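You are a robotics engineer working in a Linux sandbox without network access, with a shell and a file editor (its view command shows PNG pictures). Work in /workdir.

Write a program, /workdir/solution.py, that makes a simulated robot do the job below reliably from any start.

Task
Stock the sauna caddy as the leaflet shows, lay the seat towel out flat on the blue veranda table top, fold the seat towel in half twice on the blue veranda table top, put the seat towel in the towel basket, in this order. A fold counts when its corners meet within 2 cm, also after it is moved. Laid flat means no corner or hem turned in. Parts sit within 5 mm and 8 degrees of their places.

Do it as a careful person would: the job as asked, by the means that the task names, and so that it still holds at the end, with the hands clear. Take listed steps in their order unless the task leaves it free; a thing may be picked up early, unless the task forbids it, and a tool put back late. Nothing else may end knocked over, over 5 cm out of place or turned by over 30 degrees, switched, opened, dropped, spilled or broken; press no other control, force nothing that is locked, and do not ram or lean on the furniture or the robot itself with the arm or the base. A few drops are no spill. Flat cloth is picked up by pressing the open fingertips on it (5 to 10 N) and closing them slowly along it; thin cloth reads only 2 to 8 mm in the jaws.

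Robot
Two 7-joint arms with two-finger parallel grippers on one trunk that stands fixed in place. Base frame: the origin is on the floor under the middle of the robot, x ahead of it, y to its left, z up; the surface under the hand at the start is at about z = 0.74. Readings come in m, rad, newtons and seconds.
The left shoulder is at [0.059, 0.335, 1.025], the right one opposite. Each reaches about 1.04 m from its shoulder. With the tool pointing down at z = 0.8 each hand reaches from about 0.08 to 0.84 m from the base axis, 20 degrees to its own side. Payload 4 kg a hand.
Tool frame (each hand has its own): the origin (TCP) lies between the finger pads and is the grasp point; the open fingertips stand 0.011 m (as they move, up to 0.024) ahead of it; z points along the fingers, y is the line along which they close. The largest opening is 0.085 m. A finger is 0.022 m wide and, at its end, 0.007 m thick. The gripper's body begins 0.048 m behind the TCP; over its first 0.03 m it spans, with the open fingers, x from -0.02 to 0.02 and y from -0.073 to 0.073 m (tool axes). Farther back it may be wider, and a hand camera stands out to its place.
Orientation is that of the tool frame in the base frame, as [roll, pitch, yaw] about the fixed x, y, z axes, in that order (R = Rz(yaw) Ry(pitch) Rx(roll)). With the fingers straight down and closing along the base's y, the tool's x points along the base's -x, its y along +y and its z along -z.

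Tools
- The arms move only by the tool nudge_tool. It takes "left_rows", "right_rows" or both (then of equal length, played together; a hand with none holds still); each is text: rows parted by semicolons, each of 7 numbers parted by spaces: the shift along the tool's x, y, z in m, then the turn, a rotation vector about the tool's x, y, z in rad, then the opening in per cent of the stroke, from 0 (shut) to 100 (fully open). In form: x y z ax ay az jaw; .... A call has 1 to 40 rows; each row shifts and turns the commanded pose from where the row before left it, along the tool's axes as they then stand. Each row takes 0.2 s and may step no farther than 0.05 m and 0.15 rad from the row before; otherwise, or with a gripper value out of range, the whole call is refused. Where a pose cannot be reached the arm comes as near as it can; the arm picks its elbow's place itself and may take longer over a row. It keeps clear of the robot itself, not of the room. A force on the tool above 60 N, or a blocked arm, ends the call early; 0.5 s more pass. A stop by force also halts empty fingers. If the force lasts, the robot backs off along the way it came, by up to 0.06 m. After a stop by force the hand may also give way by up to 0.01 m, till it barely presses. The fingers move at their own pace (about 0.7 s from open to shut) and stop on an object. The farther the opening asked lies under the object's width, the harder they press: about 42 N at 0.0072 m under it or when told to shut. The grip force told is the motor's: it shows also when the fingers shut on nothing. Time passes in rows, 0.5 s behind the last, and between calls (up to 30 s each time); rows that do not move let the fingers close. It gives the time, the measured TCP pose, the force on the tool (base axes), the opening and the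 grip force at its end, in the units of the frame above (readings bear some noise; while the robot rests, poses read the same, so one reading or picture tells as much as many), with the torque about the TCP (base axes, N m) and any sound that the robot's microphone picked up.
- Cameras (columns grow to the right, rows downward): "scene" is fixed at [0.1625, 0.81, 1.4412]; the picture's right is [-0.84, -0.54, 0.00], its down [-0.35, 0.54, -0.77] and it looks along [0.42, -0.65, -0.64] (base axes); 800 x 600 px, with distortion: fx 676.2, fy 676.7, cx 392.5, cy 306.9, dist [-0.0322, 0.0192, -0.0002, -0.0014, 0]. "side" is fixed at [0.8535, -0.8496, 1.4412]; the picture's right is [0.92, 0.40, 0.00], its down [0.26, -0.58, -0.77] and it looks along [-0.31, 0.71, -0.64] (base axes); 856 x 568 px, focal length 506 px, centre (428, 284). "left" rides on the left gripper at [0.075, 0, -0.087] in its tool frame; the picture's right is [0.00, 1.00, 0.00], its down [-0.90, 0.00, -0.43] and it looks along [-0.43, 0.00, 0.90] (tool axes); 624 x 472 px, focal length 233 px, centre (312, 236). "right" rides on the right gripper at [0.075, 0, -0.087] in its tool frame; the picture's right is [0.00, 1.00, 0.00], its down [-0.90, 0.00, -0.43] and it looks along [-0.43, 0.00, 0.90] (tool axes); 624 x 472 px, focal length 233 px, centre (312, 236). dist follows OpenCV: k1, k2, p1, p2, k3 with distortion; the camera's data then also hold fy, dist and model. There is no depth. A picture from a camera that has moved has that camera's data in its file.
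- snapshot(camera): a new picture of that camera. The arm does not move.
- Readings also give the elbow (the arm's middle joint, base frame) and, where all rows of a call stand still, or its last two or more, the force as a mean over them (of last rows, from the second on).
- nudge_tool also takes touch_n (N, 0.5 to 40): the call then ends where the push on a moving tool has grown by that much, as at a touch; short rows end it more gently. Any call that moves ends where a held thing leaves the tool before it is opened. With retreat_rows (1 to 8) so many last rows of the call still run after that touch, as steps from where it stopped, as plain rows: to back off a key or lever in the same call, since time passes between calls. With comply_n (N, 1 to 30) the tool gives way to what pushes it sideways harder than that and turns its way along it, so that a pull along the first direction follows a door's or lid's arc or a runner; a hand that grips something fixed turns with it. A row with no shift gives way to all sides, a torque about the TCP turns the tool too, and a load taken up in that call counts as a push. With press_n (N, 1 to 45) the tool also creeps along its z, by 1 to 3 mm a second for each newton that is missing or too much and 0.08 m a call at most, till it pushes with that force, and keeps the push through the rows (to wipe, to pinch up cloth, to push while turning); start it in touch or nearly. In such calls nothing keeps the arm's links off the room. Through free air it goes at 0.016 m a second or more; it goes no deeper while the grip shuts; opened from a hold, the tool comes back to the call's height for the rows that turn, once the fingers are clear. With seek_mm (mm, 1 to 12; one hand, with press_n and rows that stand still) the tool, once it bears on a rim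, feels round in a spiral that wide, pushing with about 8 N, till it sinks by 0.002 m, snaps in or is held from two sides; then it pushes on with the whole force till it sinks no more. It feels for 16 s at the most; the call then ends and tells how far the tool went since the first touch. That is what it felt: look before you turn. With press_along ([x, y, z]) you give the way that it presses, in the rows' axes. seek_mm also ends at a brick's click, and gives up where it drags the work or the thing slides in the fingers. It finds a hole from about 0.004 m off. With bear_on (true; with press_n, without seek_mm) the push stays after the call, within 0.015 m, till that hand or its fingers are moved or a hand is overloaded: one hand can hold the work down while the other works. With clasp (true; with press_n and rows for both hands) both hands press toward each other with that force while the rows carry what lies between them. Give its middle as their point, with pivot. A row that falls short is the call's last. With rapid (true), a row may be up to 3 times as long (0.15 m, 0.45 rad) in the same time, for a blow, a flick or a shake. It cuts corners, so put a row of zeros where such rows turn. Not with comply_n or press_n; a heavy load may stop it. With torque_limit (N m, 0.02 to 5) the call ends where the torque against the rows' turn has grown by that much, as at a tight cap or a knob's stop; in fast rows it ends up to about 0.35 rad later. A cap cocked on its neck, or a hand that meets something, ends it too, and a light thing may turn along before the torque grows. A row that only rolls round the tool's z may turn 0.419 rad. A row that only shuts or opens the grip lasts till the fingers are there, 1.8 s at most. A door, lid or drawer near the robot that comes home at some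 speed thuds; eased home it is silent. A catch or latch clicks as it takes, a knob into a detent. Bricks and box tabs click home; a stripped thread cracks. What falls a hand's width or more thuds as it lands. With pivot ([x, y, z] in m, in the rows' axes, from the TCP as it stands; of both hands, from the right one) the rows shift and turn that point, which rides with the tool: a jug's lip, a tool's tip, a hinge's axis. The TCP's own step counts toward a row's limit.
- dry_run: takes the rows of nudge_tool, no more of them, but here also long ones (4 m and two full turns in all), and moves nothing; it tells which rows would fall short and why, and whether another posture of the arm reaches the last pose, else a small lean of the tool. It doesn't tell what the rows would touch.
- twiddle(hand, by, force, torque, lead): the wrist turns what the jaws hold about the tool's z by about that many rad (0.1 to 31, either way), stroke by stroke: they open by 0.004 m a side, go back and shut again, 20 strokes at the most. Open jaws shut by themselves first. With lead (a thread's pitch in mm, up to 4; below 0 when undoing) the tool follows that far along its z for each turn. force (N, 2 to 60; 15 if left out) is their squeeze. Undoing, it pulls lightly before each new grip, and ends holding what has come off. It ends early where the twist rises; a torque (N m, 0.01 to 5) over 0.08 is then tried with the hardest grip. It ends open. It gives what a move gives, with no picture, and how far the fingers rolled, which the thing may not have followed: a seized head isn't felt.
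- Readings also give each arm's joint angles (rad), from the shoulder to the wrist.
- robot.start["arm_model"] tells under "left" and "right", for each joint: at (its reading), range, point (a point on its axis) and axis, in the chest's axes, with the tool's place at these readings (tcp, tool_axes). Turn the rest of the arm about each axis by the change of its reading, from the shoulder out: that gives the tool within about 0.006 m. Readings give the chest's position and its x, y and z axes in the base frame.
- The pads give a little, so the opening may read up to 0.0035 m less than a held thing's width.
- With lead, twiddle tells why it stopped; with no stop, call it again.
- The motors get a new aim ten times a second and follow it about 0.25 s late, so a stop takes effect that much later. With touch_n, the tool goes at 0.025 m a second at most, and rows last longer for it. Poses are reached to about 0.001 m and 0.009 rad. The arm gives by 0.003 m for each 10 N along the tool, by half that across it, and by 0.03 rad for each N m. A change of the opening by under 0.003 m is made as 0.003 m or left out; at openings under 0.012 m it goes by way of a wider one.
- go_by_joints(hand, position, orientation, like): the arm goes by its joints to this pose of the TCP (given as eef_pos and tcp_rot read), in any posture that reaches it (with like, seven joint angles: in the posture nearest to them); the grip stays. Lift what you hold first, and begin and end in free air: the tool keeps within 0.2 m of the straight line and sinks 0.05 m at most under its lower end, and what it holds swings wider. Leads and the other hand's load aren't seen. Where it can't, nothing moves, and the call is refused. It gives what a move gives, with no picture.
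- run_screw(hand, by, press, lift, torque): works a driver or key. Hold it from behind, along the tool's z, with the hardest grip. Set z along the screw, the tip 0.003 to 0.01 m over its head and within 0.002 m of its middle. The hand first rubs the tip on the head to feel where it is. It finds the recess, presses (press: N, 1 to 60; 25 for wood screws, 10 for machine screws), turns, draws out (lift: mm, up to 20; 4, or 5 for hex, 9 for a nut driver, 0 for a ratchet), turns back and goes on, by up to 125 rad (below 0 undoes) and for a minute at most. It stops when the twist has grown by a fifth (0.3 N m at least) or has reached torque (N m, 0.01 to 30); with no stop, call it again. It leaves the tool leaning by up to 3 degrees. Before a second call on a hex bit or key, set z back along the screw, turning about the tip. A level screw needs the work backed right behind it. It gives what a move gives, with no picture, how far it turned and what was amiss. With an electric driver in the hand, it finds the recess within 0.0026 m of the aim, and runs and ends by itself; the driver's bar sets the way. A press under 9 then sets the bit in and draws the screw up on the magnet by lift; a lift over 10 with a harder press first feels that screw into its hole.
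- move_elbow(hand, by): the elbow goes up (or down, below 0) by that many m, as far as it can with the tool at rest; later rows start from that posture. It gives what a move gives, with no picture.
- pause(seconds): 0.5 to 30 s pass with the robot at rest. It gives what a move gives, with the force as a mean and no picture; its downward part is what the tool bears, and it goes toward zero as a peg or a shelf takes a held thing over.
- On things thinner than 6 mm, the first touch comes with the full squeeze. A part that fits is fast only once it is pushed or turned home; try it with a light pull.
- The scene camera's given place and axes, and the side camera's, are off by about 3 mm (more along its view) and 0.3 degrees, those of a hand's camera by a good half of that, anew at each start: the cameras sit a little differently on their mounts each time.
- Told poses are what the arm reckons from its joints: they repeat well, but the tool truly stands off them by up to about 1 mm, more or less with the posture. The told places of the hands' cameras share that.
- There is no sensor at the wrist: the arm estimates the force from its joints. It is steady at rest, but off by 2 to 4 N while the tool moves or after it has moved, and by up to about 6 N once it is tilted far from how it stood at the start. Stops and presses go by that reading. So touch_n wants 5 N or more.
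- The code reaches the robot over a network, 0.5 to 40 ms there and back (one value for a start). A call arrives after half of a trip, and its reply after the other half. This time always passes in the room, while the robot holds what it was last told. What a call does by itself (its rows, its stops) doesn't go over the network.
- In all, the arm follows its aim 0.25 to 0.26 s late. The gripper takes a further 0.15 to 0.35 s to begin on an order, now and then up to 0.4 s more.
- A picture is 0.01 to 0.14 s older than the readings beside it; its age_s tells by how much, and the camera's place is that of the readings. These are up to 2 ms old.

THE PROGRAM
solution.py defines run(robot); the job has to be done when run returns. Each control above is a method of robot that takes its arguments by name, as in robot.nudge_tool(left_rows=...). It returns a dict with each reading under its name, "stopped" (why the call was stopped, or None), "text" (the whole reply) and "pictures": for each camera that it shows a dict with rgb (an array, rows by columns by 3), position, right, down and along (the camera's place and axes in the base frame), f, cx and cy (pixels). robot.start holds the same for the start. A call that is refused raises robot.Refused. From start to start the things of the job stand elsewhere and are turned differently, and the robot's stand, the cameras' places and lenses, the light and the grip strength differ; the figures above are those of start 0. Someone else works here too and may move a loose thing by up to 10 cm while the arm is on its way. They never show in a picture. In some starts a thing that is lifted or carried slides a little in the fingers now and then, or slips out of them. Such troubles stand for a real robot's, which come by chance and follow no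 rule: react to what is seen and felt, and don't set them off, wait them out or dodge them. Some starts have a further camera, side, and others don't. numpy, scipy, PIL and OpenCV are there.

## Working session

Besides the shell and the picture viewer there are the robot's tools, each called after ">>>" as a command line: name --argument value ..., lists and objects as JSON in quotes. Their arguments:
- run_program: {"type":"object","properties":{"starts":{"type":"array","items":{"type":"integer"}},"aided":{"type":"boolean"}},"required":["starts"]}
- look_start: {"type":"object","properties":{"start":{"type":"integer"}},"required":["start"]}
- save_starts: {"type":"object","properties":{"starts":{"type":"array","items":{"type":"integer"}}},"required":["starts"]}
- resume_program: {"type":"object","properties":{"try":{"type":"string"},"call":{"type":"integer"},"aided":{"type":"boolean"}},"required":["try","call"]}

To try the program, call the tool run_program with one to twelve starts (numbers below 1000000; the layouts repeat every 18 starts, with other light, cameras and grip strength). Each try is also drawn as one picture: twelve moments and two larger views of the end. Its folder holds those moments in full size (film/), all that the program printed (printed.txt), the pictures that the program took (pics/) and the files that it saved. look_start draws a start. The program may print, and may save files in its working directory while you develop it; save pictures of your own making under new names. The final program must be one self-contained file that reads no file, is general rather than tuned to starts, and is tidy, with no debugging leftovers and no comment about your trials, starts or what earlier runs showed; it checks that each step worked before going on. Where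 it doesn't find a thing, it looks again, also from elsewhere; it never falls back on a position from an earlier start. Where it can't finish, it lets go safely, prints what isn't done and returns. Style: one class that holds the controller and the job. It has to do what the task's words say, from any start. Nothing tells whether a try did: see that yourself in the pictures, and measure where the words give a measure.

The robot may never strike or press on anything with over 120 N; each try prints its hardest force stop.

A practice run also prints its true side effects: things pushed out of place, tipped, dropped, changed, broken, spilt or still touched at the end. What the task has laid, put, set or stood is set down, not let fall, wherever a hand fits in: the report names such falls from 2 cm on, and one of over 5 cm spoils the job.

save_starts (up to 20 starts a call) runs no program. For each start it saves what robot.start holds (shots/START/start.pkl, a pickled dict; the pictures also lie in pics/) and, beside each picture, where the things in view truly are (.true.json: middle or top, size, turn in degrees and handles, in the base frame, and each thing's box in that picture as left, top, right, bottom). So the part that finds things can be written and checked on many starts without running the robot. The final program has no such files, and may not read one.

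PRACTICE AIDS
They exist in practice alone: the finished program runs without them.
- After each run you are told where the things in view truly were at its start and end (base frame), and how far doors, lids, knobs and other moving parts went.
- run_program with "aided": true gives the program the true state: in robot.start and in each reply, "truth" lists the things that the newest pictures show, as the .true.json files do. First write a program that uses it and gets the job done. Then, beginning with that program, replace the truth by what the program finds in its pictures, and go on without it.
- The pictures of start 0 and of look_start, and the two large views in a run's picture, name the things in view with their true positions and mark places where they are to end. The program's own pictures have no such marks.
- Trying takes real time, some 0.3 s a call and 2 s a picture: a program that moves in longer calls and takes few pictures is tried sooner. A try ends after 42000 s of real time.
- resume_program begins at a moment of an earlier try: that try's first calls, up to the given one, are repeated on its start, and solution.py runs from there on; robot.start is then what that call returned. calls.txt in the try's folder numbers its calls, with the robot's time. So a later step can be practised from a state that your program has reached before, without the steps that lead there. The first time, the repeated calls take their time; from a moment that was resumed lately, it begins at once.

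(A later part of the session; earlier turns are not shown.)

```bash
cd /workdir; sed -n 420,900p /tmp/cand.py
```

```text
def fit_outline(views, shade, corners, low, high):
    """The frame (x, y, yaw) between two bounds in which a light rectangle stands out best, and how well."""
    points, inward = rim(np.array(corners), 6)
    images = [shade(view["soft"]) for view in views]
    for cell in (0.012, 0.004, 0.0015):
        shifts = raised(plane_grid(low, high, cell).reshape(-1, 1, 2), 0.0)
        best = (-1.0, None)
        for yaw in np.arange(low[2], high[2], 5 * cell):
            turn = Rotation.from_rotvec(yaw * UP).as_matrix()
            total, weights = 0.0, 0.0
            for view, image in zip(views, images):
                inner, outer = (project(view, shifts + (points + way * (cell + 0.001) * inward) @ turn.T) for way in (1, -1))
                free = sample(view["free"], inner) * sample(view["free"], outer)
                total = total + np.sum(free * np.tanh(10 * (sample(image, inner) - sample(image, outer))), axis=1)
                weights = weights + free.sum(1)
            merit = total / (weights + 3.0 * len(views))
            if merit.max() > best[0]:
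                best = merit.max(), np.r_[shifts[np.argmax(merit), 0, :2], yaw]
        low, high = (best[1] + way * cell * np.array([1.2, 1.2, 6]) for way in (-1, 1))
    return best[1], best[0]


def find_leaflet(views):
    depth, width, top = LEAFLET
    corners = [(0, -width / 2, TABLE), (depth, -width / 2, TABLE + top), (depth, width / 2, TABLE + top), (0, width / 2, TABLE)]
    return fit_outline(views, lambda soft: soft.min(-1), corners, (0.5, -0.1, -0.4), (0.95, 0.7, 0.4))


def find_basket(views, low=(0.3, -0.65, -0.8), high=(0.8, -0.1, 0.8)):
    corners = np.array([(-0.5, -0.5, 1), (0.5, -0.5, 1), (0.5, 0.5, 1), (-0.5, 0.5, 1)]) * BASKET + TABLE * UP
    return fit_outline(views, lambda soft: soft[..., 0] - 0.5 * soft[..., 2], corners, low, high)


def warmth(view, grid, z=TABLE + 0.003):
    """For the points of a level grid: log(red / blue), log(red / green), red, and whether they are in view."""
    pixels = project(view, raised(grid, z))
    red, green, blue = np.moveaxis(np.log(sample(view["rgb"], pixels) + 0.02), -1, 0)
    return cv2.GaussianBlur(red - blue, (0, 0), 0.8), red - green, np.exp(red), sample(view["free"], pixels) > 0.5


def table_front(view):
    """The x of the table's front edge, or None if too little of it shows."""
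    grid = plane_grid((0.1, -0.4), (0.7, 0.4), 0.003)
    warm, _, _, shown = warmth(view, grid)
    blue = cv2.morphologyEx(np.uint8(shown & (warm < np.percentile(warm[shown], 8) + 0.3)), cv2.MORPH_OPEN, np.ones((9, 9)))
    first = blue.argmax(0)
    edge = grid[first[(first > 3) & shown[first - 3, np.arange(len(first))]], 0, 0]
    return np.percentile(edge, 30) if len(edge) > 40 else None


def sight_edge(view, end, outward, along, z):
    """The end of a cloth's edge, which runs up to it along a way, moved outward or inward to where that edge shows."""
    across = np.arange(-0.035, 0.0351, 0.001)
    warm = warmth(view, end + across[:, None] * outward - np.arange(0.012, 0.04, 0.002)[:, None, None] * along, z)[0]
    table = np.median(warm[:, -4:])
    cloth = np.cumsum((warm > table + 0.5 * max(np.percentile(warm[:, :8], 30) - table, 0.4))[:, ::-1], axis=1) > 0
    return end + (across[0] + 0.001 * np.median(cloth.sum(1) - 0.5)) * outward


def sight_corner(view, corner, aside, z):
    """Where a cloth's far edge meets the edge that faces a way aside, near an expected corner."""
    ways = np.array([heading(0.0), aside])
    for outward, along in (ways, ways[::-1], ways):
        corner = sight_edge(view, corner, outward, along, z)
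    return corner


def map_cloth(view, grid, clear):
    """The largest red-striped thing that lies on the clear part of the blue table, or None."""
    warm, redness, light, shown = warmth(view, grid)
    clear = clear & shown
    table = np.percentile(warm[clear], 20) if clear.any() else 0.0
    other = clear & (warm > table + 0.35)
    if other.sum() < 3000:
        return None
    lit = light > 0.38 * np.percentile(light[other], 95)  # the table is warm too where it lies in deep shadow
    mask = np.uint8(clear & lit & (warm > 0.4 * table + 0.6 * np.median(warm[other & lit])))
    mask = cv2.morphologyEx(cv2.morphologyEx(mask, cv2.MORPH_CLOSE, np.ones((3, 3))), cv2.MORPH_OPEN, np.ones((2, 2)))
    stripes = redness > np.median(redness[other & lit]) + 0.35
    contours = cv2.findContours(mask, cv2.RETR_EXTERNAL, cv2.CHAIN_APPROX_NONE)[0]
    for contour in sorted(contours, key=cv2.contourArea, reverse=True)[:3]:
        mask = cv2.drawContours(np.zeros_like(mask), [contour], 0, 1, cv2.FILLED)
        if np.sum(mask & stripes) > 100:
            return Cloth(grid[0, 0] + contour[:, 0, ::-1] * CELL, mask.sum() * CELL ** 2, grid[0, 0],
                         np.float32(mask & stripes), np.any(cv2.dilate(mask, np.ones((7, 7))) & ~shown))
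    return None


def spaced(outline, step):
    """A closed outline's points at equal steps."""
    closed = np.vstack([outline, outline[:1]])
    way = np.r_[0, np.cumsum(np.linalg.norm(np.diff(closed, axis=0), axis=1))]
    ticks = np.arange(0, way[-1], step)
    return np.stack([np.interp(ticks, way, column) for column in closed.T], -1)


def vertices(outline, play):
    """The corners of the polygon that follows an outline within some play."""
    return cv2.approxPolyDP(np.float32(outline), play, True)[:, 0].astype(float)


def leftward(vector):
    return unit(vector)[..., ::-1] * [-1, 1]


def red_along(cloth, line, depths):
    """For points along a polyline with the cloth on its left: whether red lies at any of some depths inside."""
    length = np.linalg.norm(np.diff(line, axis=0), axis=1).sum()
    probes = spaced(line, 0.002)[:int(length / 0.002) + 1, None] + np.array(depths)[:, None] * leftward(line[-1] - line[0])
    return sample(cloth.red, ((probes - cloth.origin) / CELL)[..., ::-1]).max(1) > 0.5


def leg(cloth, point, reach):
    """The way from a point of the outline to the one that lies a reach farther along it (or back, below 0)."""
    onward = np.roll(cloth.outline, -np.linalg.norm(cloth.outline - point, axis=1).argmin(), 0)[::int(np.sign(reach))]
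    return onward[np.argmax(np.linalg.norm(onward - point, axis=1) > abs(reach))] - point


def bluntness(cloth, point, reaches):
    """How far the outline is from a square corner with straight legs at a point (rad)."""
    ahead, behind = (np.array([bearing(leg(cloth, point, way * reach)) for reach in reaches]) for way in (1, -1))
    return np.abs(wrap(behind[:, None] - ahead - np.pi / 2)).max()


def find_hems(cloth):
    """Stretches of the outline that look like hems; the stripes run along the short hems and across the long ones."""
    corners = vertices(cloth.outline, 0.003)
    blunt = np.array([min(bluntness(cloth, corner, (0.025, 0.06)), 1.0) for corner in corners])
    hems = []
    for first in range(len(corners)):
        for count in range(2, min(len(corners), 10) + 1):
            chosen = (first + np.arange(count)) % len(corners)
            line = corners[chosen]
            chord = np.linalg.norm(line[-1] - line[0])
            if not 0.235 < chord < TOWEL[0] + 0.025 or np.any(unit(np.diff(line, axis=0)) @ unit(line[-1] - line[0]) < 0.7):
                continue
            flaws = 0.15 * blunt[chosen[[0, -1]]].sum() + 2 * np.abs((line - line[0]) @ leftward(line[-1] - line[0])).max()
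            lined = red_along(cloth, line, np.arange(0.001, 0.022, 0.002)).mean()
            crossings = 0.002 * np.diff(np.flatnonzero(np.diff(np.int8(red_along(cloth, line, (0.012, 0.014)))) > 0))
            if lined > 0.8 and chord < TOWEL[1] + 0.025:
                hems.append(Hem(line, TOWEL[0], chord / TOWEL[1] - flaws - (1 - lined)))
            elif chord > 0.8 * TOWEL[0] and np.sum(np.abs(crossings - STRIPE_PITCH) < 0.007) >= 4:
                hems.append(Hem(line, TOWEL[1], chord / TOWEL[0] - flaws))
    return hems


def find_corners(cloth):
    """Places where the outline shows one of the towel's own corners, and the way from each into the cloth."""
    found = []
    for point in vertices(cloth.outline, 0.003):
        ahead, behind = leg(cloth, point, 0.035), leg(cloth, point, -0.035)
        lined = [red_along(cloth, point + np.array(line), np.arange(0.001, 0.022, 0.002)).mean()
                 for line in ((0.15 * ahead, ahead), (behind, 0.15 * behind))]
        if bluntness(cloth, point, (0.018, 0.035)) < 0.45 and max(lined) > 0.85 and min(lined) < 0.7:
            found.append((point, unit(unit(ahead) + unit(behind))))
    return found


def find_tip(cloth, direction):
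    """The outline's farthest point in a direction, and the way from there into the cloth."""
    tip = cloth.outline[np.argmax(cloth.outline @ direction)]
    ahead, behind = bearing(leg(cloth, tip, 0.035)), bearing(leg(cloth, tip, -0.035))
    return tip, heading(ahead + (behind - ahead) % (2 * np.pi) / 2)


def fit_sheet(cloth):
    """The four corners of straight sides laid along the outline, and how far the outline strays from them."""
    points = spaced(cloth.outline, 0.003)
    corners = cv2.boxPoints(cv2.minAreaRect(np.float32(points))).astype(float)
    for _ in range(3):
        normals = leftward(np.roll(corners, -1, 0) - corners)
        nearest = np.abs(np.sum((points[:, None] - corners) * normals, axis=-1)).argmin(1)
        if np.bincount(nearest, minlength=4).min() < 5:
            break
        lines = np.array([cv2.fitLine(np.float32(1000 * points[nearest == side]), cv2.DIST_L1, 0, 0.01, 0.01)[:, 0]
                          for side in range(4)])
        normals = leftward(lines[:, :2])
        levels = np.sum(normals * lines[:, 2:], axis=1) / 1000
        corners = np.array([np.linalg.lstsq(normals[[side - 1, side]], levels[[side - 1, side]], rcond=None)[0]
                            for side in range(4)])
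    strays = np.linalg.norm(spaced(corners, 0.002)[:, None] - points, axis=-1)
    return corners, max(strays.min(0).max(), strays.min(1).max())


def mismatch(cloth):
    """How ill the layers of the twice folded towel meet at its near right corner; up to 1 is neat.

    Layers that miss each other show in the outline, and in how far the top one's first stripe lies from the end."""
    corners, stray = fit_sheet(cloth)
    corner, after, _, before = np.roll(corners, -np.argmin(corners.sum(1)), 0)
    across, along = sorted((after - corner, before - corner), key=np.linalg.norm)
    probes = plane_grid((0.015, -0.01), (0.06, 0.06), 0.001)
    red = sample(cloth.red, ((corner + probes @ unit(np.array([across, along])) - cloth.origin) / CELL)[..., ::-1]) > 0.5
    stripe = np.median(np.max(red * probes[..., 1], axis=1))
    length, width = np.linalg.norm([along, across], axis=1) - QUARTER
    return max(stray / 0.0165, abs(length) / 0.02, abs(width - 0.003) / 0.0115, abs(stripe - 0.0225) / 0.016)


def edges(corners, way):
    """A sheet's rear and front edge along a way, each from its right end to its left one."""
    pairs = np.split(corners[np.argsort(corners @ way)], 2)
    return np.array([pair[np.argsort(pair @ leftward(way))] for pair in pairs])


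def diagonal(corners, tip):
    """The way out of a sheet that halves its corner at a tip."""
    angle = bearing(corners[1] - corners[0])
    return unit(np.sign(within(np.r_[corners.mean(0), angle], tip)) @ spin(-angle))


def inset(edge, distance):
    """The point of an edge at a distance from its start, or from its end if the distance is below 0."""
    return edge[int(distance < 0)] + distance * unit(edge[1] - edge[0])


def squared(corners, side, size):
    """A folded sheet's corners as its open side (0 right, 1 left) tells them; the creases stand too high to be measured."""
    near, far = edges(corners, heading(0.0))[:, side]
    return placed(np.r_[(near + far) / 2, bearing(far - near)], (SQUARE + (0.0, 0.5 - side)) * size)


def scoop_way(layers, extra):
    """The way of the fingertip that scoops up an edge which stands out by some extra length.

    Each row tells how far it is inside, how high, the opening, and the share of the fingers' full slant."""
    dip, risen, closing, shut = np.c_[np.array(SCOOP[layers]) / 1000 + (extra, 0), (STROKE, STROKE, 0.064, 0), np.ones(4)]
    return np.vstack([(-0.012, 0.008, 0.06, 0), (-0.012, 0.018, 0.06, 0), (-0.013, 0.004, STROKE, 1), (-0.014, *dip[1:]),
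                      np.linspace(dip, risen, 6), np.linspace(risen, closing, 4)[1:3], np.linspace(closing, shut, 10), shut])


def hold_between(left, right):
    """The hold whose fingertips are at two points, given as x, y and height over the table."""
    return Hold(*(left + right) / 2, np.pi / 2 + wrap(bearing(left - right) - np.pi / 2), np.linalg.norm(left - right))


def forward(hold):
    return heading(hold.angle - np.pi / 2)


def wrist(pose):
    return pose[:3] - 0.31 * tool_axes(pose)[:, 2]


def forearm(hand, pose):
    """Points along a forearm whose elbow is up."""
    arm = wrist(pose) - SHOULDER[hand]
    span = np.linalg.norm(arm)
    along = min((span ** 2 + UPPER_ARM ** 2 - FOREARM ** 2) / (2 * span), UPPER_ARM)
    elbow = along * unit(arm) + np.sqrt(UPPER_ARM ** 2 - along ** 2) * unit(np.cross(arm, np.cross(UP, arm)))
    return SHOULDER[hand] + np.linspace(elbow, arm, 20)


def shifted(hold, step, rise=0.0):
    return hold._replace(x=hold.x + step[0], y=hold.y + step[1], lift=hold.lift + rise)


class SaunaJob:
    """The controller of both arms and the job that they do."""

    def __init__(self, robot):
        self.robot = robot
        self.state = robot.start
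        self.mount = {hand: np.zeros(6) for hand in SIDE}
        self.goal = {hand: Pose(0, 0, 0, 0.0) for hand in SIDE}
        for hand in SIDE:
            self.resync(hand)
        self.caddy = None
        self.leaflet = None
        self.basket = None
        self.front = None
        self.site = None
        self.hold = None
        self.lip = 0.0
        self.twist = {}
        self.last_lay = None
        self.stalled = 0
        self.balked = []
        self.loose = {}
        self.stocked = []
        self.done = 0

    # ---- arms ----

    def tool(self, hand):
        """The measured place and axes of a tool."""
        return (np.array(self.state[hand + "_eef_pos"]),
                Rotation.from_euler("xyz", self.state[hand + "_tcp_rot"]).as_matrix())

    def width(self, hand):
        return self.state[hand + "_gripper_width"]

    def resync(self, hand):
        """Take the measured pose as the hand's goal."""
        place, axes = self.tool(hand)
        yaw, pitch, roll = Rotation.from_matrix(axes * [-1, 1, -1]).as_euler("ZYX")
        old = self.goal[hand]
        self.goal[hand] = Pose(*place, old.yaw + wrap(yaw - old.yaw), -pitch, roll, old.gap)

    def move(self, paths, pace=0.045, rest=0, stroking=False, **options):
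        """Lead each hand of `paths` through its list of poses. Returns whether they arrived.

        Hands that are stroking go on when the robot stops them because cloth has slid off their fingers."""
        at = {hand: self.tool(hand) for hand in paths}
        rows = [{hand: Pose(*at[hand][0], *self.goal[hand][3:]) for hand in paths}]
        for leg in zip(*paths.values()):
            begin, change = rows[-1], {hand: np.subtract(end, rows[-1][hand]) for hand, end in zip(paths, leg)}
            count = int(np.ceil(max(max(np.linalg.norm(way[:3]) / pace, np.linalg.norm(way[3:6]) / 0.12, 1) for way in change.values())))
            rows += [{hand: Pose(*(begin[hand] + share * change[hand]))._replace(gap=end.gap) for hand, end in zip(paths, leg)}
                     for share in np.arange(1, count + 1) / count]
        self.goal.update(rows[-1])
        rows = rows[1:] + rows[-1:] * rest
        while rows:
            texts = {hand + "_rows": row_text(at[hand], [row[hand] for row in rows[:40]]) for hand in paths}
            self.state = self.robot.nudge_tool(**texts, **options)
            slid = stroking and re.search(r"row (\d+).*left the tool", self.state["stopped"] or "")
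            if slid:
                at, rows = {hand: self.tool(hand) for hand in paths}, rows[max(int(slid[1]) - 1, 1):]
            elif self.state["stopped"] or any(np.linalg.norm(self.tool(hand)[0] - pose[:3]) > 0.015 for hand, pose in rows[:40][-1].items()):
                break
            else:
                at, rows = {hand: (pose[:3], tool_axes(pose)) for hand, pose in rows[:40][-1].items()}, rows[40:]
        arrived = not (rows and self.state["stopped"])
        for hand in paths:
            (place, axes), goal = self.tool(hand), self.goal[hand]
            miss = np.linalg.norm(place - goal[:3])
            if self.state["stopped"] or miss > 0.01 or Rotation.from_matrix(axes.T @ tool_axes(goal)).magnitude() > 0.025:
                self.resync(hand)
            arrived = arrived and miss < 0.015
        return arrived

    def go(self, hand, *poses, **options):
        return self.move({hand: poses}, **options)

    def rise(self, hand, z):
        if self.goal[hand].z < z:
            self.go(hand, self.goal[hand]._replace(z=z))

    def set_gap(self, hand, gap, rest=1):
        """Move only the fingers."""
        self.goal[hand] = self.goal[hand]._replace(gap=gap)
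        row = f"0 0 0 0 0 0 {100 * np.clip(gap / STROKE, 0, 1):.1f}"
        self.state = self.robot.nudge_tool(**{hand + "_rows": "; ".join([row] * (1 + rest))})

    def wrist_yaw(self, hand, place, yaw):
        """The turn equal to yaw that the wrist can reach at a place, and how far it is from the wrist's ends."""
        azimuth = bearing(np.subtract(place[:2], SHOULDER[hand][:2]))
        wound = (SIDE[hand] * (yaw - azimuth) + 0.3) % (2 * np.pi) - 0.3
        return azimuth + SIDE[hand] * wound, min(wound - 0.12, 5.45 - wound)

    def spare_reach(self, hand, pose):
        """How far a pose lies inside what the arm's length and the wrist's bend allow."""
        arm = wrist(pose) - SHOULDER[hand]
        span = np.linalg.norm(arm)
        slant = np.arccos(np.clip((span ** 2 + FOREARM ** 2 - UPPER_ARM ** 2) / (2 * span * FOREARM), -1, 1))
        return min(0.728 - span, span - 0.245, 0.2 * (1.95 + slant - np.arccos(arm @ tool_axes(pose)[:, 2] / span)))

    def park_pose(self, hand):
        return Pose(0.4, 0.3 * SIDE[hand], 1.12, 0.2 * SIDE[hand], gap=self.goal[hand].gap)

    def untwist(self, hand, pose):
        """Go to a pose in the usual posture. Returns whether the robot could."""
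        try:
            self.state = self.robot.go_by_joints(hand=hand, position=list(pose[:3]), like=POSTURE,
                                                 orientation=Rotation.from_matrix(tool_axes(pose)).as_euler("xyz").tolist())
        except self.robot.Refused:
            return False
        self.goal[hand] = pose
        self.resync(hand)
        return True

    def home(self, hand):
        """Go to the parking place in the usual posture; a wrist that has flipped over may have to be stretched out for that."""
        pose = self.park_pose(hand)
        self.rise(hand, 1.05)
        if not self.untwist(hand, pose):
            stretched = pose._replace(x=0.64, z=1.3, pitch=1.15)
            self.go(hand, pose, stretched)
            self.untwist(hand, stretched)
            self.go(hand, pose)
            self.untwist(hand, pose)

    # ---- pictures ----

    def look(self, hand):
        """A picture from a hand's camera, with its gradients and a mask of what the fingers leave free."""
        picture = self.robot.snapshot(camera=hand)["pictures"][hand]
        return self.make_view(hand, picture, self.tool(hand), self.width(hand))

    def make_view(self, hand, picture, tool, gap):
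        rgb = np.asarray(picture["rgb"], np.float32) / 255
        told = np.array(picture["position"]), np.array([picture[key] for key in ("right", "down", "along")])
        view = remounted(dict(hand=hand, rgb=rgb, told=told, f=picture["f"], tool=tool,
                              centre=np.array([picture["cx"], picture["cy"]]) - 0.5), self.mount[hand])
        soft = view["soft"] = cv2.GaussianBlur(np.sqrt(rgb), (0, 0), 0.7)
        view["gx"], view["gy"] = (cv2.Sobel(soft, cv2.CV_32F, *order) / 8 for order in ((1, 0), (0, 1)))
        logs = np.log(soft ** 2 + 0.02)
        view["tint"] = np.dstack([logs[..., 0] - logs[..., 1], logs[..., 2] - logs[..., 1], logs.max(-1)])
        free = np.ones(rgb.shape[:2], np.float32)
        for box in hand_boxes(gap)[:6]:
            corners = project(view, tool[0] + box_points([box], 1.0) @ tool[1].T)
            cv2.fillConvexPoly(free, cv2.convexHull(corners.astype(np.int32)), 0)
        view["free"] = cv2.erode(free, np.ones((9, 9), np.uint8), borderType=cv2.BORDER_CONSTANT, borderValue=0)
        return view

    # ---- the caddy ----

    def spot_caddy(self, view):
        """The caddy's frame by a match of its light top and dark holes, and how good the match is."""
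        cell = 0.004
        grid = plane_grid(view["origin"][:2] - 0.6, view["origin"][:2] + 0.6, cell)
        pixels = project(view, raised(grid, CADDY_TOP))
        red = np.sqrt(cv2.GaussianBlur(view["rgb"][..., 0], (0, 0), 1.0))
        free = sample(view["free"], pixels)
        image = free * sample(red, pixels) + (1 - free) * 0.6
        patch = plane_grid((-0.184, -0.184), (0.186, 0.186), cell)
        best = (-1.0, None)
        for yaw in np.arange(0, 2 * np.pi, np.pi / 36):
            local = patch @ spin(yaw)
            outside = (np.abs(local) - np.array(CADDY_SIZE) / 2).max(-1)
            wood = outside < 0
            for part in PARTS:
                wood &= np.linalg.norm(local - part.hole, axis=-1) > radius(part) + HOLE_PLAY
            counted = (outside < 0.012).astype(np.float32)
            stencil = counted * (wood - wood.sum() / counted.sum()).astype(np.float32)
            total, squares = (cv2.filter2D(values, -1, counted) for values in (image, image ** 2))
            spread = np.sqrt(np.maximum(squares - total ** 2 / counted.sum(), 0) + 0.002 * counted.sum())
            match = cv2.filter2D(image, -1, stencil) / (spread * np.linalg.norm(stencil))
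            peak = np.unravel_index(np.argmax(match), match.shape)
            if match[peak] > best[0]:
                best = match[peak], np.r_[grid[peak], yaw]
        return best[1], best[0]

    def caddy_hits(self, view, frame, reach):
        """Where the caddy's edges show near their expected pixels: indices, pixels and normals."""
        points, tangents = caddy_edges()
        pixels, normals = image_normals(view, raised(placed(frame, points), CADDY_TOP), raised(tangents @ spin(frame[2]).T, 0))
        offsets = np.arange(-reach - 1, reach + 1.01, 0.5)
        lines = pixels[:, None] + offsets[:, None] * normals[:, None]
        profile = sample(cv2.GaussianBlur(view["rgb"][..., 0], (0, 0), 0.6), lines)
        fall = profile[:, :-2] - profile[:, 2:]
        peak = 1 + np.argmax(fall[:, 1:-1], axis=1)
        before, at, after = (fall[np.arange(len(fall)), peak + k] for k in (-1, 0, 1))
        offset = offsets[peak + 1] + 0.25 * np.clip((after - before) / np.maximum(2 * at - before - after, 1e-6), -1, 1)
        clear = sample(view["free"], lines).min(1) > 0.5
        found = np.flatnonzero(clear & (at > 0.02) & (at >= before) & (at >= after))
        return found, (pixels + offset[:, None] * normals)[found], normals[found], clear.sum()

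    def fit_caddy(self, views, frame, reaches=(5, 2.5, 1.5), calibrate=False):
        """Fit the caddy's frame to its edges, and the camera's mount too if asked. Returns frame and support."""
        hand, points = views[0]["hand"], caddy_edges()[0]
        values = np.r_[frame, 0.0, self.mount[hand]]
        free = 10 if calibrate else 4
        doubt = np.r_[0.02, 0.02, 0.2, 0.3, 0.002, 0.002, 0.004, [0.004] * 3]
        expected = np.r_[frame, np.zeros(7)]

        def misses(trial, hits, softness):
            trial = np.r_[trial, values[free:]]
            rims = raised(placed(trial, points), CADDY_TOP)
            gaps = np.concatenate([((project(remounted(view, trial[4:]), rims[found]) - pixels) * normals).sum(1) + trial[3]
                                   for view, (found, pixels, normals, _) in zip(views, hits)])
            return np.r_[gaps / (1 + (gaps / softness) ** 2) ** 0.35, 0.6 * ((trial - expected) / doubt)[:free]]

        for reach in reaches:
            hits = [self.caddy_hits(remounted(view, values[4:]), values, reach) for view in views]
            fit = least_squares(misses, values[:free], args=(hits, reach / 4), x_scale=doubt[:free], max_nfev=15)
            values[:free] = fit.x
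        support = np.sum(np.abs(misses(fit.x, hits, np.inf)[:-free]) < 0.7) / max(sum(hit[3] for hit in hits), 60)
        if calibrate and support > 0.5 and np.all(np.abs(values[4:]) < 4 * doubt[4:]):
            self.mount[hand] = values[4:]
        return values[:3], support

    def find_caddy(self, view):
        """The caddy's frame in a picture, tried both ways round, and its support."""
        frame = self.spot_caddy(view)[0]
        flipped = np.r_[placed(frame, (0, 0.009)), frame[2] + np.pi]
        guesses = [frame, flipped] + ([] if self.caddy is None else [self.caddy])
        return max((self.fit_caddy([view], guess) for guess in guesses), key=lambda fit: fit[1])

    def calibrate(self, views):
        """See the caddy from three more sides, to learn its place and how the left camera truly sits."""
        views = list(views)
```

```bash
cd /workdir; sed -n 900,1330p /tmp/cand.py
```

```text
        views = list(views)
        base = self.wrist_yaw("left", self.caddy, bearing(self.caddy[:2] - SHOULDER["left"][:2]) + 0.25)[0]
        for turn, z in ((0.0, 0.97), (1.5, 0.92), (3.0, 0.95)):
            self.go("left", Pose(*self.caddy[:2], z, base + turn), rest=2)
            views.append(self.look("left"))
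        frame = self.fit_caddy(views, self.caddy, (8, 4, 2, 1.5), calibrate=True)[0]
        if self.mount["left"].any():
            self.caddy = frame

    # ---- picking and placing ----

    def obstacles(self, spared):
        """All but one part, as upright posts: rows of x, y, radius, top."""
        posts = [(*place, radius(part), TABLE + height(part)) for part, place in self.loose.items() if part != spared]
        posts += [(*placed(self.caddy, part.hole), radius(part), CADDY_FLOOR + height(part))
                  for part in self.stocked if part != spared]
        posts += [(*place, 0.003, CADDY_TOP) for place in spaced(placed(self.caddy, SQUARE * CADDY_SIZE), 0.01)]
        if self.leaflet is not None:
            face = plane_grid((0.0, -0.21), (0.181, 0.211), 0.015).reshape(-1, 2)
            posts += list(np.c_[placed(self.leaflet, face), np.full(len(face), 0.01), TABLE + 0.015 + 1.45 * face[:, 0]])
        if self.basket is not None:
            posts += [(*place, 0.005, TABLE + BASKET[2]) for place in spaced(placed(self.basket, SQUARE * BASKET[:2]), 0.01)]
        return np.array(posts).reshape(-1, 4)

    def clearance(self, pose, cloud, posts):
        """The least distance between a hand's points at a pose and the posts."""
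        points = pose[:3] + cloud @ tool_axes(pose).T
        beside = np.linalg.norm(points[:, None, :2] - posts[:, :2], axis=-1) - posts[:, 2]
        return np.maximum(beside, points[:, None, 2] - posts[:, 3]).min(initial=1.0)

    def roomiest(self, part, poses):
        """Of some poses of the left hand on a part, the one with the most room and the least lean; None if none is in reach."""
        boxes, posts = hand_boxes(poses[0].gap), self.obstacles(part)
        cloud = np.vstack([box_points(boxes[:6], 0.012), box_points(boxes[6:], 0.025)])
        posts = posts[np.linalg.norm(posts[:, :2] - poses[0][:2], axis=1) < 0.25]
        best = (-np.inf, None)
        for pose in poses:
            yaw, slack = self.wrist_yaw("left", pose, pose.yaw)
            if slack > 0 and min(self.spare_reach("left", pose._replace(z=pose.z + lift)) for lift in (0.0, CARRY)) > 0:
                merit = (min(self.clearance(pose, cloud, posts), 0.018) - 0.012 * np.hypot(pose.pitch, pose.roll)
                         - 0.0008 * abs(yaw - self.goal["left"].yaw) - 0.0004 * abs(yaw - 1.5))
                if merit > best[0]:
                    best = merit, pose._replace(yaw=yaw)
        return best[1]

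    def plan_grip(self, part, foot, pitches, play):
        """The pose in which the left hand best holds a part that stands at a place."""
        levels = foot[2] + part.tips + 0.011 * np.abs(np.sin(pitches)) + tip_reach(2 * radius(part)) * np.cos(pitches)
        return self.roomiest(part, [Pose(*foot[:2], level, yaw, pitch, 0.0, 2 * (radius(part) + play))
                                    for level, pitch in zip(levels, pitches) for yaw in np.arange(0, 2 * np.pi, np.pi / 24)])

    def survey(self, turn):
        """Pictures of the table's left half; each turn takes them from other places."""
        views = []
        dx, dy = 0.05 * min(turn, 1) * heading(2.4 * turn)
        self.home("left")
        for x, y, pitch in ((0.38, 0.42, 0.2), (0.35, 0.26, 0.1), (0.38, 0.06, 0.2), (0.57, 0.1, 0.0), (0.58, 0.42, 0.0)):
            place = np.array([x + dx, y + dy])
            self.go("left", Pose(*place, 1.07, max(bearing(place - SHOULDER["left"][:2]) + 0.25, 0.0), pitch), rest=1)
            views.append(self.look("left"))
        return views

    def occupied(self, points):
        """Which table points the caddy and the leaflet take up."""
        taken = (np.abs(within(self.caddy, points)) < np.add(CADDY_SIZE, 0.03) / 2).all(-1)
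        if self.leaflet is not None:
            local = within(self.leaflet, points)
            taken |= (local[..., 0] > -0.01) & (np.abs(local[..., 1]) < LEAFLET[1] / 2)
        return taken

    def find_parts(self, views):
        """Note where the parts stand that are not yet in the caddy."""
        grid = plane_grid((0.18, -0.25), (0.9, 0.76), 0.002)
        taken = self.occupied(grid)
        guesses = []
        for part in PARTS:
            if part not in self.stocked:
                rings = ring_match(views, part, grid, 0.002) * ~taken
                best = peaks(rings, 60, 5)
                feet = raised(grid[best], TABLE)
                for foot in feet[np.argsort(-rings[best] * (0.15 + colour_match(views, part, feet)))[:5]]:
                    foot, support = locate_part(views, part, foot, 0.005)
                    guesses.append((support ** 2 * colour_match(views, part, foot[None])[0], support, part, foot[:2]))
        self.loose = {}
        for merit, support, part, place in sorted(guesses, key=lambda guess: -guess[0]):
            apart = all(np.linalg.norm(place - other) > 0.03 for other in self.loose.values())
            if part not in self.loose and apart and support > 0.3 and merit > 0.06:
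                self.loose[part] = place

    def sits(self, part, views):
        """Whether the pictures show a part in its hole."""
        foot, support = locate_part(views, part, raised(placed(self.caddy, part.hole), CADDY_FLOOR), 0.003)
        return support > 0.35 and support ** 2 * colour_match(views, part, foot[None])[0] > 0.063

    def take_stock(self, turn):
        """Find the caddy, the leaflet and the loose parts, and stand a fallen part up. Returns whether stocking can go on."""
        views = self.survey(turn)
        leaflet, contrast = find_leaflet(views)
        if contrast > 0.3:
            self.leaflet = leaflet
        caddy, support = max((self.find_caddy(view) for view in (views[0], views[-1])), key=lambda fit: fit[1])
        if support < 0.45:
            return False
        self.caddy = caddy
        if not self.mount["left"].any():
            self.calibrate([views[0], views[-1]])
            views = [remounted(view, self.mount["left"]) for view in views]
        self.find_parts(views)
        due = PARTS[len(self.stocked)]
        if len(self.loose) + len(self.stocked) < len(PARTS) and self.sits(due, views):
            self.stocked.append(due)
            self.find_parts(views)
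        return not any(self.stand_up(part, views) for part in PARTS[len(self.stocked):] if part not in self.loose)

    def holds(self, part):
        return abs(self.width("left") - 2 * radius(part) + 0.001) < 0.0035

    def hover(self, grip):
        pose, now = grip._replace(z=TALLEST + 0.045 + 0.04 * abs(grip.pitch)), self.goal["left"]
        self.go("left", now._replace(z=max(now.z, pose.z)), pose, rest=1)

    def take(self, part, grip):
        """Come down on a part, grip it and lift it. Returns the pose of the grip, or None if the hand is empty."""
        self.go("left", grip._replace(z=self.goal["left"].z - 0.015))
        if self.go("left", grip, touch_n=8):
            self.set_gap("left", 2 * radius(part) - 0.006)
            grip = self.goal["left"]
            if self.holds(part) and self.go("left", grip._replace(z=grip.z + CARRY)) and self.holds(part):
                return grip
        self.set_down(part, grip)
        return None

    def set_down(self, part, pose):
        """Carry a part, if it is still held, over a pose and lower it till it touches; then let go. Returns whether it was held."""
        now = self.goal["left"]
        path = [pose._replace(z=pose.z + lift, gap=now.gap) for lift in (CARRY, 0.035, -0.006)]
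        if self.holds(part) and self.go("left", now._replace(z=max(now.z, path[0].z)), *path[:2], rest=1):
            self.go("left", path[2], touch_n=6)
        held = self.holds(part)
        self.let_go(part)
        return held

    def stand_up(self, part, views):
        """Look for a part that has fallen over, lay it in the open, and tip it upright there. Returns whether it was found."""
        grid = plane_grid((0.2, -0.45), (0.9, 0.76), 0.008)
        bare = bareness(views, raised(grid, TABLE + radius(part)))
        broad = cv2.morphologyEx(np.uint8(bare < 0.35), cv2.MORPH_OPEN, cv2.getStructuringElement(cv2.MORPH_ELLIPSE, (17, 17))) > 0
        apart = cdist(grid.reshape(-1, 2), self.obstacles(part)[:, :2]).min(1).reshape(bare.shape) > 0.015
        on_table = (bare < 0.25) & ~broad & ~self.occupied(grid)
        on_caddy = np.all(np.abs(within(self.caddy, grid)) < np.divide(CADDY_SIZE, 2), axis=-1)
        for places, floor in ((on_table, TABLE), (on_caddy, CADDY_TOP - 0.002)):
            merit, middle, angle = find_lying(views, part, raised(grid[places & apart], floor + radius(part)))
            if merit > 0.06:
                break
        else:
            return False
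        _, middle, angle = locate_lying(views + 3 * [self.look_down("left", middle[:2], middle[2] + 0.11)], part, middle, angle, 0.004)
        anchor = middle[:2] + (part.tips - height(part) / 2) * heading(angle)
        free = 0.008 * cv2.distanceTransform(np.uint8(bareness(views, raised(grid, TABLE)) > 0.4), cv2.DIST_L2, 3)
        spot = grid[peaks(np.minimum(free, 0.1) - 0.1 * np.linalg.norm(grid - (0.48, 0.25), axis=-1), 1, 1)][0]
        sideways = bearing(spot - SHOULDER["left"][:2]) + np.outer((1, -1), np.linspace(1.1, 2.0, 5)).ravel()
        first = self.roomiest(part, [astride(part, anchor + along * heading(angle), middle[2] - TABLE, angle + turn, *lean)
                                     for along, turn, *lean in product((0, -0.018, 0.015), (0, np.pi), (0, 0.35, -0.35), (0, 0.2, -0.2))])
        second, upright = (self.roomiest(part, [astride(part, spot, level, yaw, pitch) for yaw in sideways])
                           for level, pitch in ((radius(part), -np.pi / 4), (part.tips, np.pi / 4)))
        if first and second and upright:
            turn = second.yaw - angle
            laid = Pose(*placed(np.r_[spot, turn], first[:2] - anchor), first.z + TABLE - floor,
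                        self.wrist_yaw("left", spot, first.yaw + turn)[0], *first[4:])
            for grip, pose in ((first, laid), (second, upright)):
                self.hover(grip)
                if not (self.take(part, grip) and self.set_down(part, pose)):
                    break
        return True

    def pick(self, part):
        """Take up a standing part. Returns the pose of the grip, or None if the hand is empty."""
        foot = raised(self.loose[part], TABLE)
        grip = self.plan_grip(part, foot, (0.0, 0.2, -0.2, 0.35, -0.35), 0.008)
        if grip is None:
            return None
        self.hover(grip)
        seen, support = locate_part([self.look("left")], part, foot, 0.012)
        return self.take(part, grip._replace(x=seen[0], y=seen[1])) if support > 0.3 else None

    def check_caddy(self):
        """Look whether the caddy still stands where it stood, and follow it if it has moved a little."""
        frame, support = self.fit_caddy([self.look("left")], self.caddy, (4, 2, 1.5))
        if support > 0.4:
            self.caddy = frame
        return support > 0.25 and np.linalg.norm(frame[:2] - self.caddy[:2]) < 0.0015

    def seat(self, part, pose):
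        """Lower the held part into its hole, feeling round it if the part meets the rim."""
        hole = placed(self.caddy, part.hole)
        for offset in ((0, 0), (0.002, 0), (-0.002, 0), (0, 0.002), (0, -0.002), (0.004, 0), (-0.004, 0)):
            x, y = placed(np.r_[hole, pose.yaw], offset)
            aim = pose._replace(x=x, y=y)
            self.go("left", self.goal["left"]._replace(z=pose.z + 0.024), aim._replace(z=pose.z + 0.024), rest=1)
            self.go("left", aim._replace(z=pose.z - 0.004), touch_n=6)
            if self.tool("left")[0][2] < pose.z + 0.011:
                return True
        return False

    def let_go(self, part):
        self.set_gap("left", 2 * radius(part) + 0.008)
        self.rise("left", TALLEST + 0.045 + 0.04 * abs(self.goal["left"].pitch))

    def stock(self, part):
        """Move a part from the table to its hole. Returns whether it sits there."""
        grip = self.pick(part)
        if grip is None:
            return False
        hole = raised(placed(self.caddy, part.hole), CADDY_FLOOR)
        pose = self.plan_grip(part, hole, (grip.pitch,), 0.004)
        if pose is not None:
            pose = pose._replace(gap=grip.gap)
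            if self.go("left", pose._replace(z=grip.z + CARRY), rest=1) and self.holds(part) and self.check_caddy():
                x, y = placed(self.caddy, part.hole)
                self.go("left", pose._replace(x=x, y=y, z=pose.z + 0.035), rest=1)
                if self.holds(part) and self.check_caddy() and self.seat(part, pose):
                    self.let_go(part)
                    hole[:2] = placed(self.caddy, part.hole)
                    support = locate_part([self.look("left")], part, hole, 0.006)[1]
                    return support > 0.25
        self.set_down(part, grip)
        return False

    def stock_caddy(self):
        """Put the parts in their holes in the leaflet's order, looking anew after each setback."""
        for turn in range(10):
            if self.take_stock(turn):
                for part in PARTS[len(self.stocked):]:
                    if part not in self.loose or not self.stock(part):
                        break
                    del self.loose[part]
                    self.stocked.append(part)
                else:
                    return True
        return False

    # ---- seeing the towel ----

    def room(self, points):
        """How far table points lie from the front edge, the basket, the caddy and the leaflet."""
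        def from_box(frame, size):
            return np.linalg.norm(np.maximum(np.abs(within(frame, points)) - np.array(size[:2]) / 2, 0), axis=-1)

        stand = np.r_[placed(self.leaflet, (0.2, 0.0)), self.leaflet[2]]
        return np.stack([points[..., 0] - self.front, from_box(self.basket, BASKET), from_box(self.caddy, CADDY_SIZE),
                         from_box(stand, (0.4, LEAFLET[1]))], -1)

    def look_down(self, hand, place, z):
        """A picture of the table round a place, at which the fingers point from a height."""
        away = unit(place - SHOULDER[hand][:2])
        yaw = SIDE[hand] * max(0.0, SIDE[hand] * bearing(away) + 0.25)
        for back in np.arange(0, 0.3, 0.01):
            pose = self.leaning(hand, place - back * away, z - TABLE, yaw, STROKE)
            if (z - TABLE) * np.linalg.norm(tool_axes(pose)[:2, 2]) < back + 0.005:
                break
        self.go(hand, pose, rest=2)
        return self.look(hand)

    def find_site(self):
        """Find the basket and the table's edge, and choose where the towel is to lie. Returns whether that worked."""
        for turn in range(4):
            shift = 0.05 * min(turn, 1) * heading(2.4 * turn)
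            views = [self.look_down("right", shift + place, 1.12) for place in ((0.36, -0.2), (0.55, -0.3))]
            front, (basket, contrast) = table_front(views[0]), find_basket(views)
            if front is not None and contrast > 0.4:
                self.front, self.basket = front, basket
                sites = plane_grid((0.35, -0.25), (0.65, 0.25), 0.005).reshape(-1, 2)
                spare = self.room(sites[:, None] + spaced(SQUARE * TOWEL[::-1], 0.02)).min(1) - (0.055, 0.08, 0.09, 0.06)
                crowding = np.sum(np.minimum(spare, 0) ** 2, axis=1) + 0.02 * np.sum((sites - (0.48, 0.0)) ** 2, axis=1)
                self.site = sites[np.argmin(crowding)]
                self.park("right")
                return True
        return False

    def map_towel(self, view):
        grid = plane_grid((self.front, self.basket[1] - 0.2), (self.front + TABLE_DEPTH - 0.05, self.caddy[1] + 0.1), CELL)
        room = self.room(grid)
        blueness = sample(view["tint"], project(view, raised(grid, TABLE)))[..., 1]
        wood = cv2.dilate(np.uint8(blueness < np.percentile(blueness, 80) - 0.55), np.ones((5, 5))) > 0
        return map_cloth(view, grid, np.all(room >= (0.005, 0.0, 0.008, 0.008), axis=-1) & ~(wood & (room[..., 1] < 0.05)))

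    def see_towel(self, place, z=1.13, hand="left"):
        """Look at the towel, from higher up or farther aside until all of it shows."""
        cloth = None
        for turn in range(4):
            cloth = self.map_towel(self.look_down(hand, place + (0.01, 0.0), min(z + 0.04 * turn, 1.2)))
            if cloth is None:
                place = self.site + 0.12 * heading(2.4 * turn)
            elif cloth.cut:
                place = (cloth.outline.min(0) + cloth.outline.max(0)) / 2
            else:
                break
        return cloth

    def follow_basket(self):
        """Look where the basket stands now."""
        basket, contrast = find_basket([self.look_down("right", self.basket[:2], 1.08)], *(self.basket + np.outer((-1, 1), (0.13, 0.13, 0.6))))
        if contrast > 0.4:
            self.basket = basket

    # ---- handling the towel ----

    def leaning(self, hand, place, lift, yaw, gap, tilt=(0.0, 0.0), other=None):
        """The most upright reachable pose with the fingertips over a place, clear of the other arm if its pose is given.

        Near the table both fingertips stay equally high, but for a tilt that is asked."""
        azimuth = bearing(np.subtract(place, SHOULDER[hand][:2]))
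        yaw = azimuth + SIDE[hand] * np.clip(SIDE[hand] * (yaw - azimuth), 0.13, 5.95)
        away = heading(azimuth - yaw) * np.sign(np.linalg.norm(place - 0.32 * np.array(tilt) - SHOULDER[hand][:2]) - 0.35)
        ways = [unit(away * (1, 0)), away] if lift < 0.03 and (gap > 0.037 or place[0] < self.front + 0.03) else [away]
        for way, lean in ((way, lean) for way in ways for lean in np.arange(0, 0.6 if way[1] == 0 else 1.2, 0.02)):
            slope = np.sin(lean) * way + tilt @ spin(yaw)
            ahead, aside = unit(slope) * min(np.linalg.norm(slope), 0.94)
            pose = Pose(0, 0, 0, yaw, np.arcsin(ahead / np.sqrt(1 - aside ** 2)), np.arcsin(aside), gap)
            axes = tool_axes(pose)
            tips = raised(place, TABLE + lift + np.abs(axes[2, :2]) @ (0.011, gap / 2 + 0.005))
            pose = Pose(*(tips - tip_reach(gap) * axes[:, 2]), *pose[3:])
            clear = other is None or cdist([wrist(pose)], forearm(OTHER[hand], other)).min() > 0.115
            if clear and self.spare_reach(hand, pose) > 0.012:
                break
        return pose

    def nearest_yaw(self, hand, place, way):
        """The yaw nearest to the hand's own in which its fingers close along a way."""
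        yaws = [self.wrist_yaw(hand, place, bearing(way) + turn) for turn in (np.pi / 2, -np.pi / 2)]
        return sorted(yaws, key=lambda choice: abs(choice[0] - self.goal[hand].yaw) + 10 * (choice[1] < 0))[0][0]

    def fits(self, hand, pose):
        """Whether a hand reaches a pose and has room there."""
        posts = self.obstacles(None)
        posts = posts[np.linalg.norm(posts[:, :2] - pose[:2], axis=1) < 0.2]
        return self.spare_reach(hand, pose) > 0.01 and self.clearance(pose, box_points(hand_boxes(pose.gap), 0.02), posts) > 0.004

    def apart(self, *poses):
        """The least distance between the hands in two poses."""
        one, other = (pose[:3] + box_points(hand_boxes(pose.gap), 0.025) @ tool_axes(pose).T for pose in poses)
        return cdist(one, other).min()

    def park(self, *hands):
        """Take empty hands up and out of the way."""
        paths = {}
        for hand in hands:
            now = self.goal[hand]
            paths[hand] = [now if now.z > 0.88 else self.leaning(hand, now[:2], 0.13, now.yaw, now.gap),
                           self.park_pose(hand)._replace(gap=STROKE)]
        arrived = self.move(paths)
        for hand in hands:
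            if not arrived or np.abs(np.subtract(self.state[hand + "_joint angles"], POSTURE)[[0, 2, 4]]).max() > 0.9:
                self.home(hand)

    def hands_at(self, hold, gap):
        """Both hands' poses in a hold. Close together they lean apart, and the nearer one gives way to the other."""
        line = heading(hold.angle)
        places = {hand: hold[:2] + SIDE[hand] * hold.span / 2 * line for hand in SIDE}
        far, near = sorted(SIDE, key=lambda hand: -places[hand][0])
        splay, tilt, inward = 2.5 * (0.17 - hold.span), hold.tilt * forward(hold), SIDE[near] * line
        spots = {hand: (places[hand], hold.lift + SIDE[hand] * hold.cant / 2, hold.angle + self.twist[hand], gap) for hand in SIDE}
        poses = {far: self.leaning(far, *spots[far], tilt + max(splay, hold.splay) * inward)}
        splay = max(2 * splay - tool_axes(poses[far])[:2, 2] @ inward, hold.splay)
        poses[near] = self.leaning(near, *spots[near], tilt - splay * inward, poses[far])
        return {hand: poses[hand] for hand in SIDE}

    def carry(self, *holds, gap=0.0, pace=0.04, **options):
        """Lead both hands together through some holds. Returns whether they arrived."""
        steps = []
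        for hold in holds:
            change = np.subtract(hold, self.hold)
            count = int(np.ceil(max((np.linalg.norm(change[:3]) + abs(change[4]) / 2) / pace, abs(change[3]) / 0.1, 1)))
            steps += [self.hands_at(Hold(*(self.hold + change * (k + 1) / count)), gap) for k in range(count)]
            self.hold = hold
        if self.move({hand: [step[hand] for step in steps] for hand in SIDE}, **options):
            return True
        astray = max(np.linalg.norm(self.tool(hand)[0] - pose[:3]) for hand, pose in steps[-1].items())
        return not self.state["stopped"] and astray < 0.06 and self.move({hand: [pose] for hand, pose in steps[-1].items()}, **options)

    def fingertips(self, hand):
        """Where a hand's shut fingertips are, as x, y and height over the table."""
        place, axes = self.tool(hand)
        return place + tip_reach(0) * axes[:, 2] - TABLE * UP

    def measure_hold(self):
        """Take the hold from where the shut fingertips are."""
        self.hold = hold_between(*map(self.fingertips, SIDE))

    def grips(self, *hands):
        return all(self.goal[hand].gap == 0 and 0.0007 < self.width(hand) < 0.014 for hand in hands)

    def pinch(self, poses, drift=(0.0, 0.0), most=STROKE):
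        """Close the fingertips slowly along the cloth and ease it off the table. Returns whether all hands have cloth.

        With a drift, the hands move that way as they close, so that the fingers on that side stand still."""
        closing = {}
        for hand, pose in poses.items():
            self.go(hand, pose._replace(z=pose.z - 0.006), touch_n=6)
            gaps = np.linspace(pose.gap, 0.0, 1 + round(pose.gap / 0.0056))
            late = np.r_[gaps[0], gaps[:-1]]  # the fingers follow a row behind the arm
            sag = np.abs(tool_axes(pose)[2, 1:]) @ [late / 2, [tip_reach(gap) for gap in late]]
            levels = self.tool(hand)[0][2] - 0.0035 + 0.8 * (sag - sag[0])
            places = pose[:2] + np.outer(pose.gap - late, drift) / 2 + np.outer(np.arange(len(gaps)) % 2, 0.001 * heading(pose.yaw))
            closing[hand] = [Pose(*place, z, *pose[3:6], gap) for place, z, gap in zip(places, levels, gaps)]
        self.move(closing, rest=3, stroking=True)
        if max(map(self.width, poses)) > most:
            return False
        self.move({hand: [path[-1]._replace(z=path[-1].z + rise) for rise in np.geomspace(0.0015, 0.02, 9)]
                   for hand, path in closing.items()}, rest=1)
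        return self.grips(*poses)

    def drop(self, *hands):
        """Open the fingers where they are and leave."""
        self.move({hand: [self.goal[hand]._replace(z=self.goal[hand].z + 0.001, gap=0.03)] for hand in hands}, rest=3)
        self.park(*hands)

    def pinch_tip(self, hand, tip, inward):
        """Pinch the cloth just inside a tip of its outline, and deeper in if that fails."""
        for depth in (0.02, 0.035, 0.06):
            place = tip + depth * inward
            pose = self.leaning(hand, place, 0.0, self.nearest_yaw(hand, place, inward), 0.04)
            if self.fits(hand, pose) and pose.x > self.front + 0.015 and self.apart(pose, self.goal[OTHER[hand]]) > 0.03:
                above = self.leaning(hand, place, 0.14, pose.yaw, pose.gap)
                if self.go(hand, above, pose._replace(z=pose.z + 0.04)) and self.pinch({hand: pose}):
                    return True
                self.set_gap(hand, 0.04, rest=2)
                self.go(hand, above)
        return False

    def choose_twist(self, holds, gap):
```

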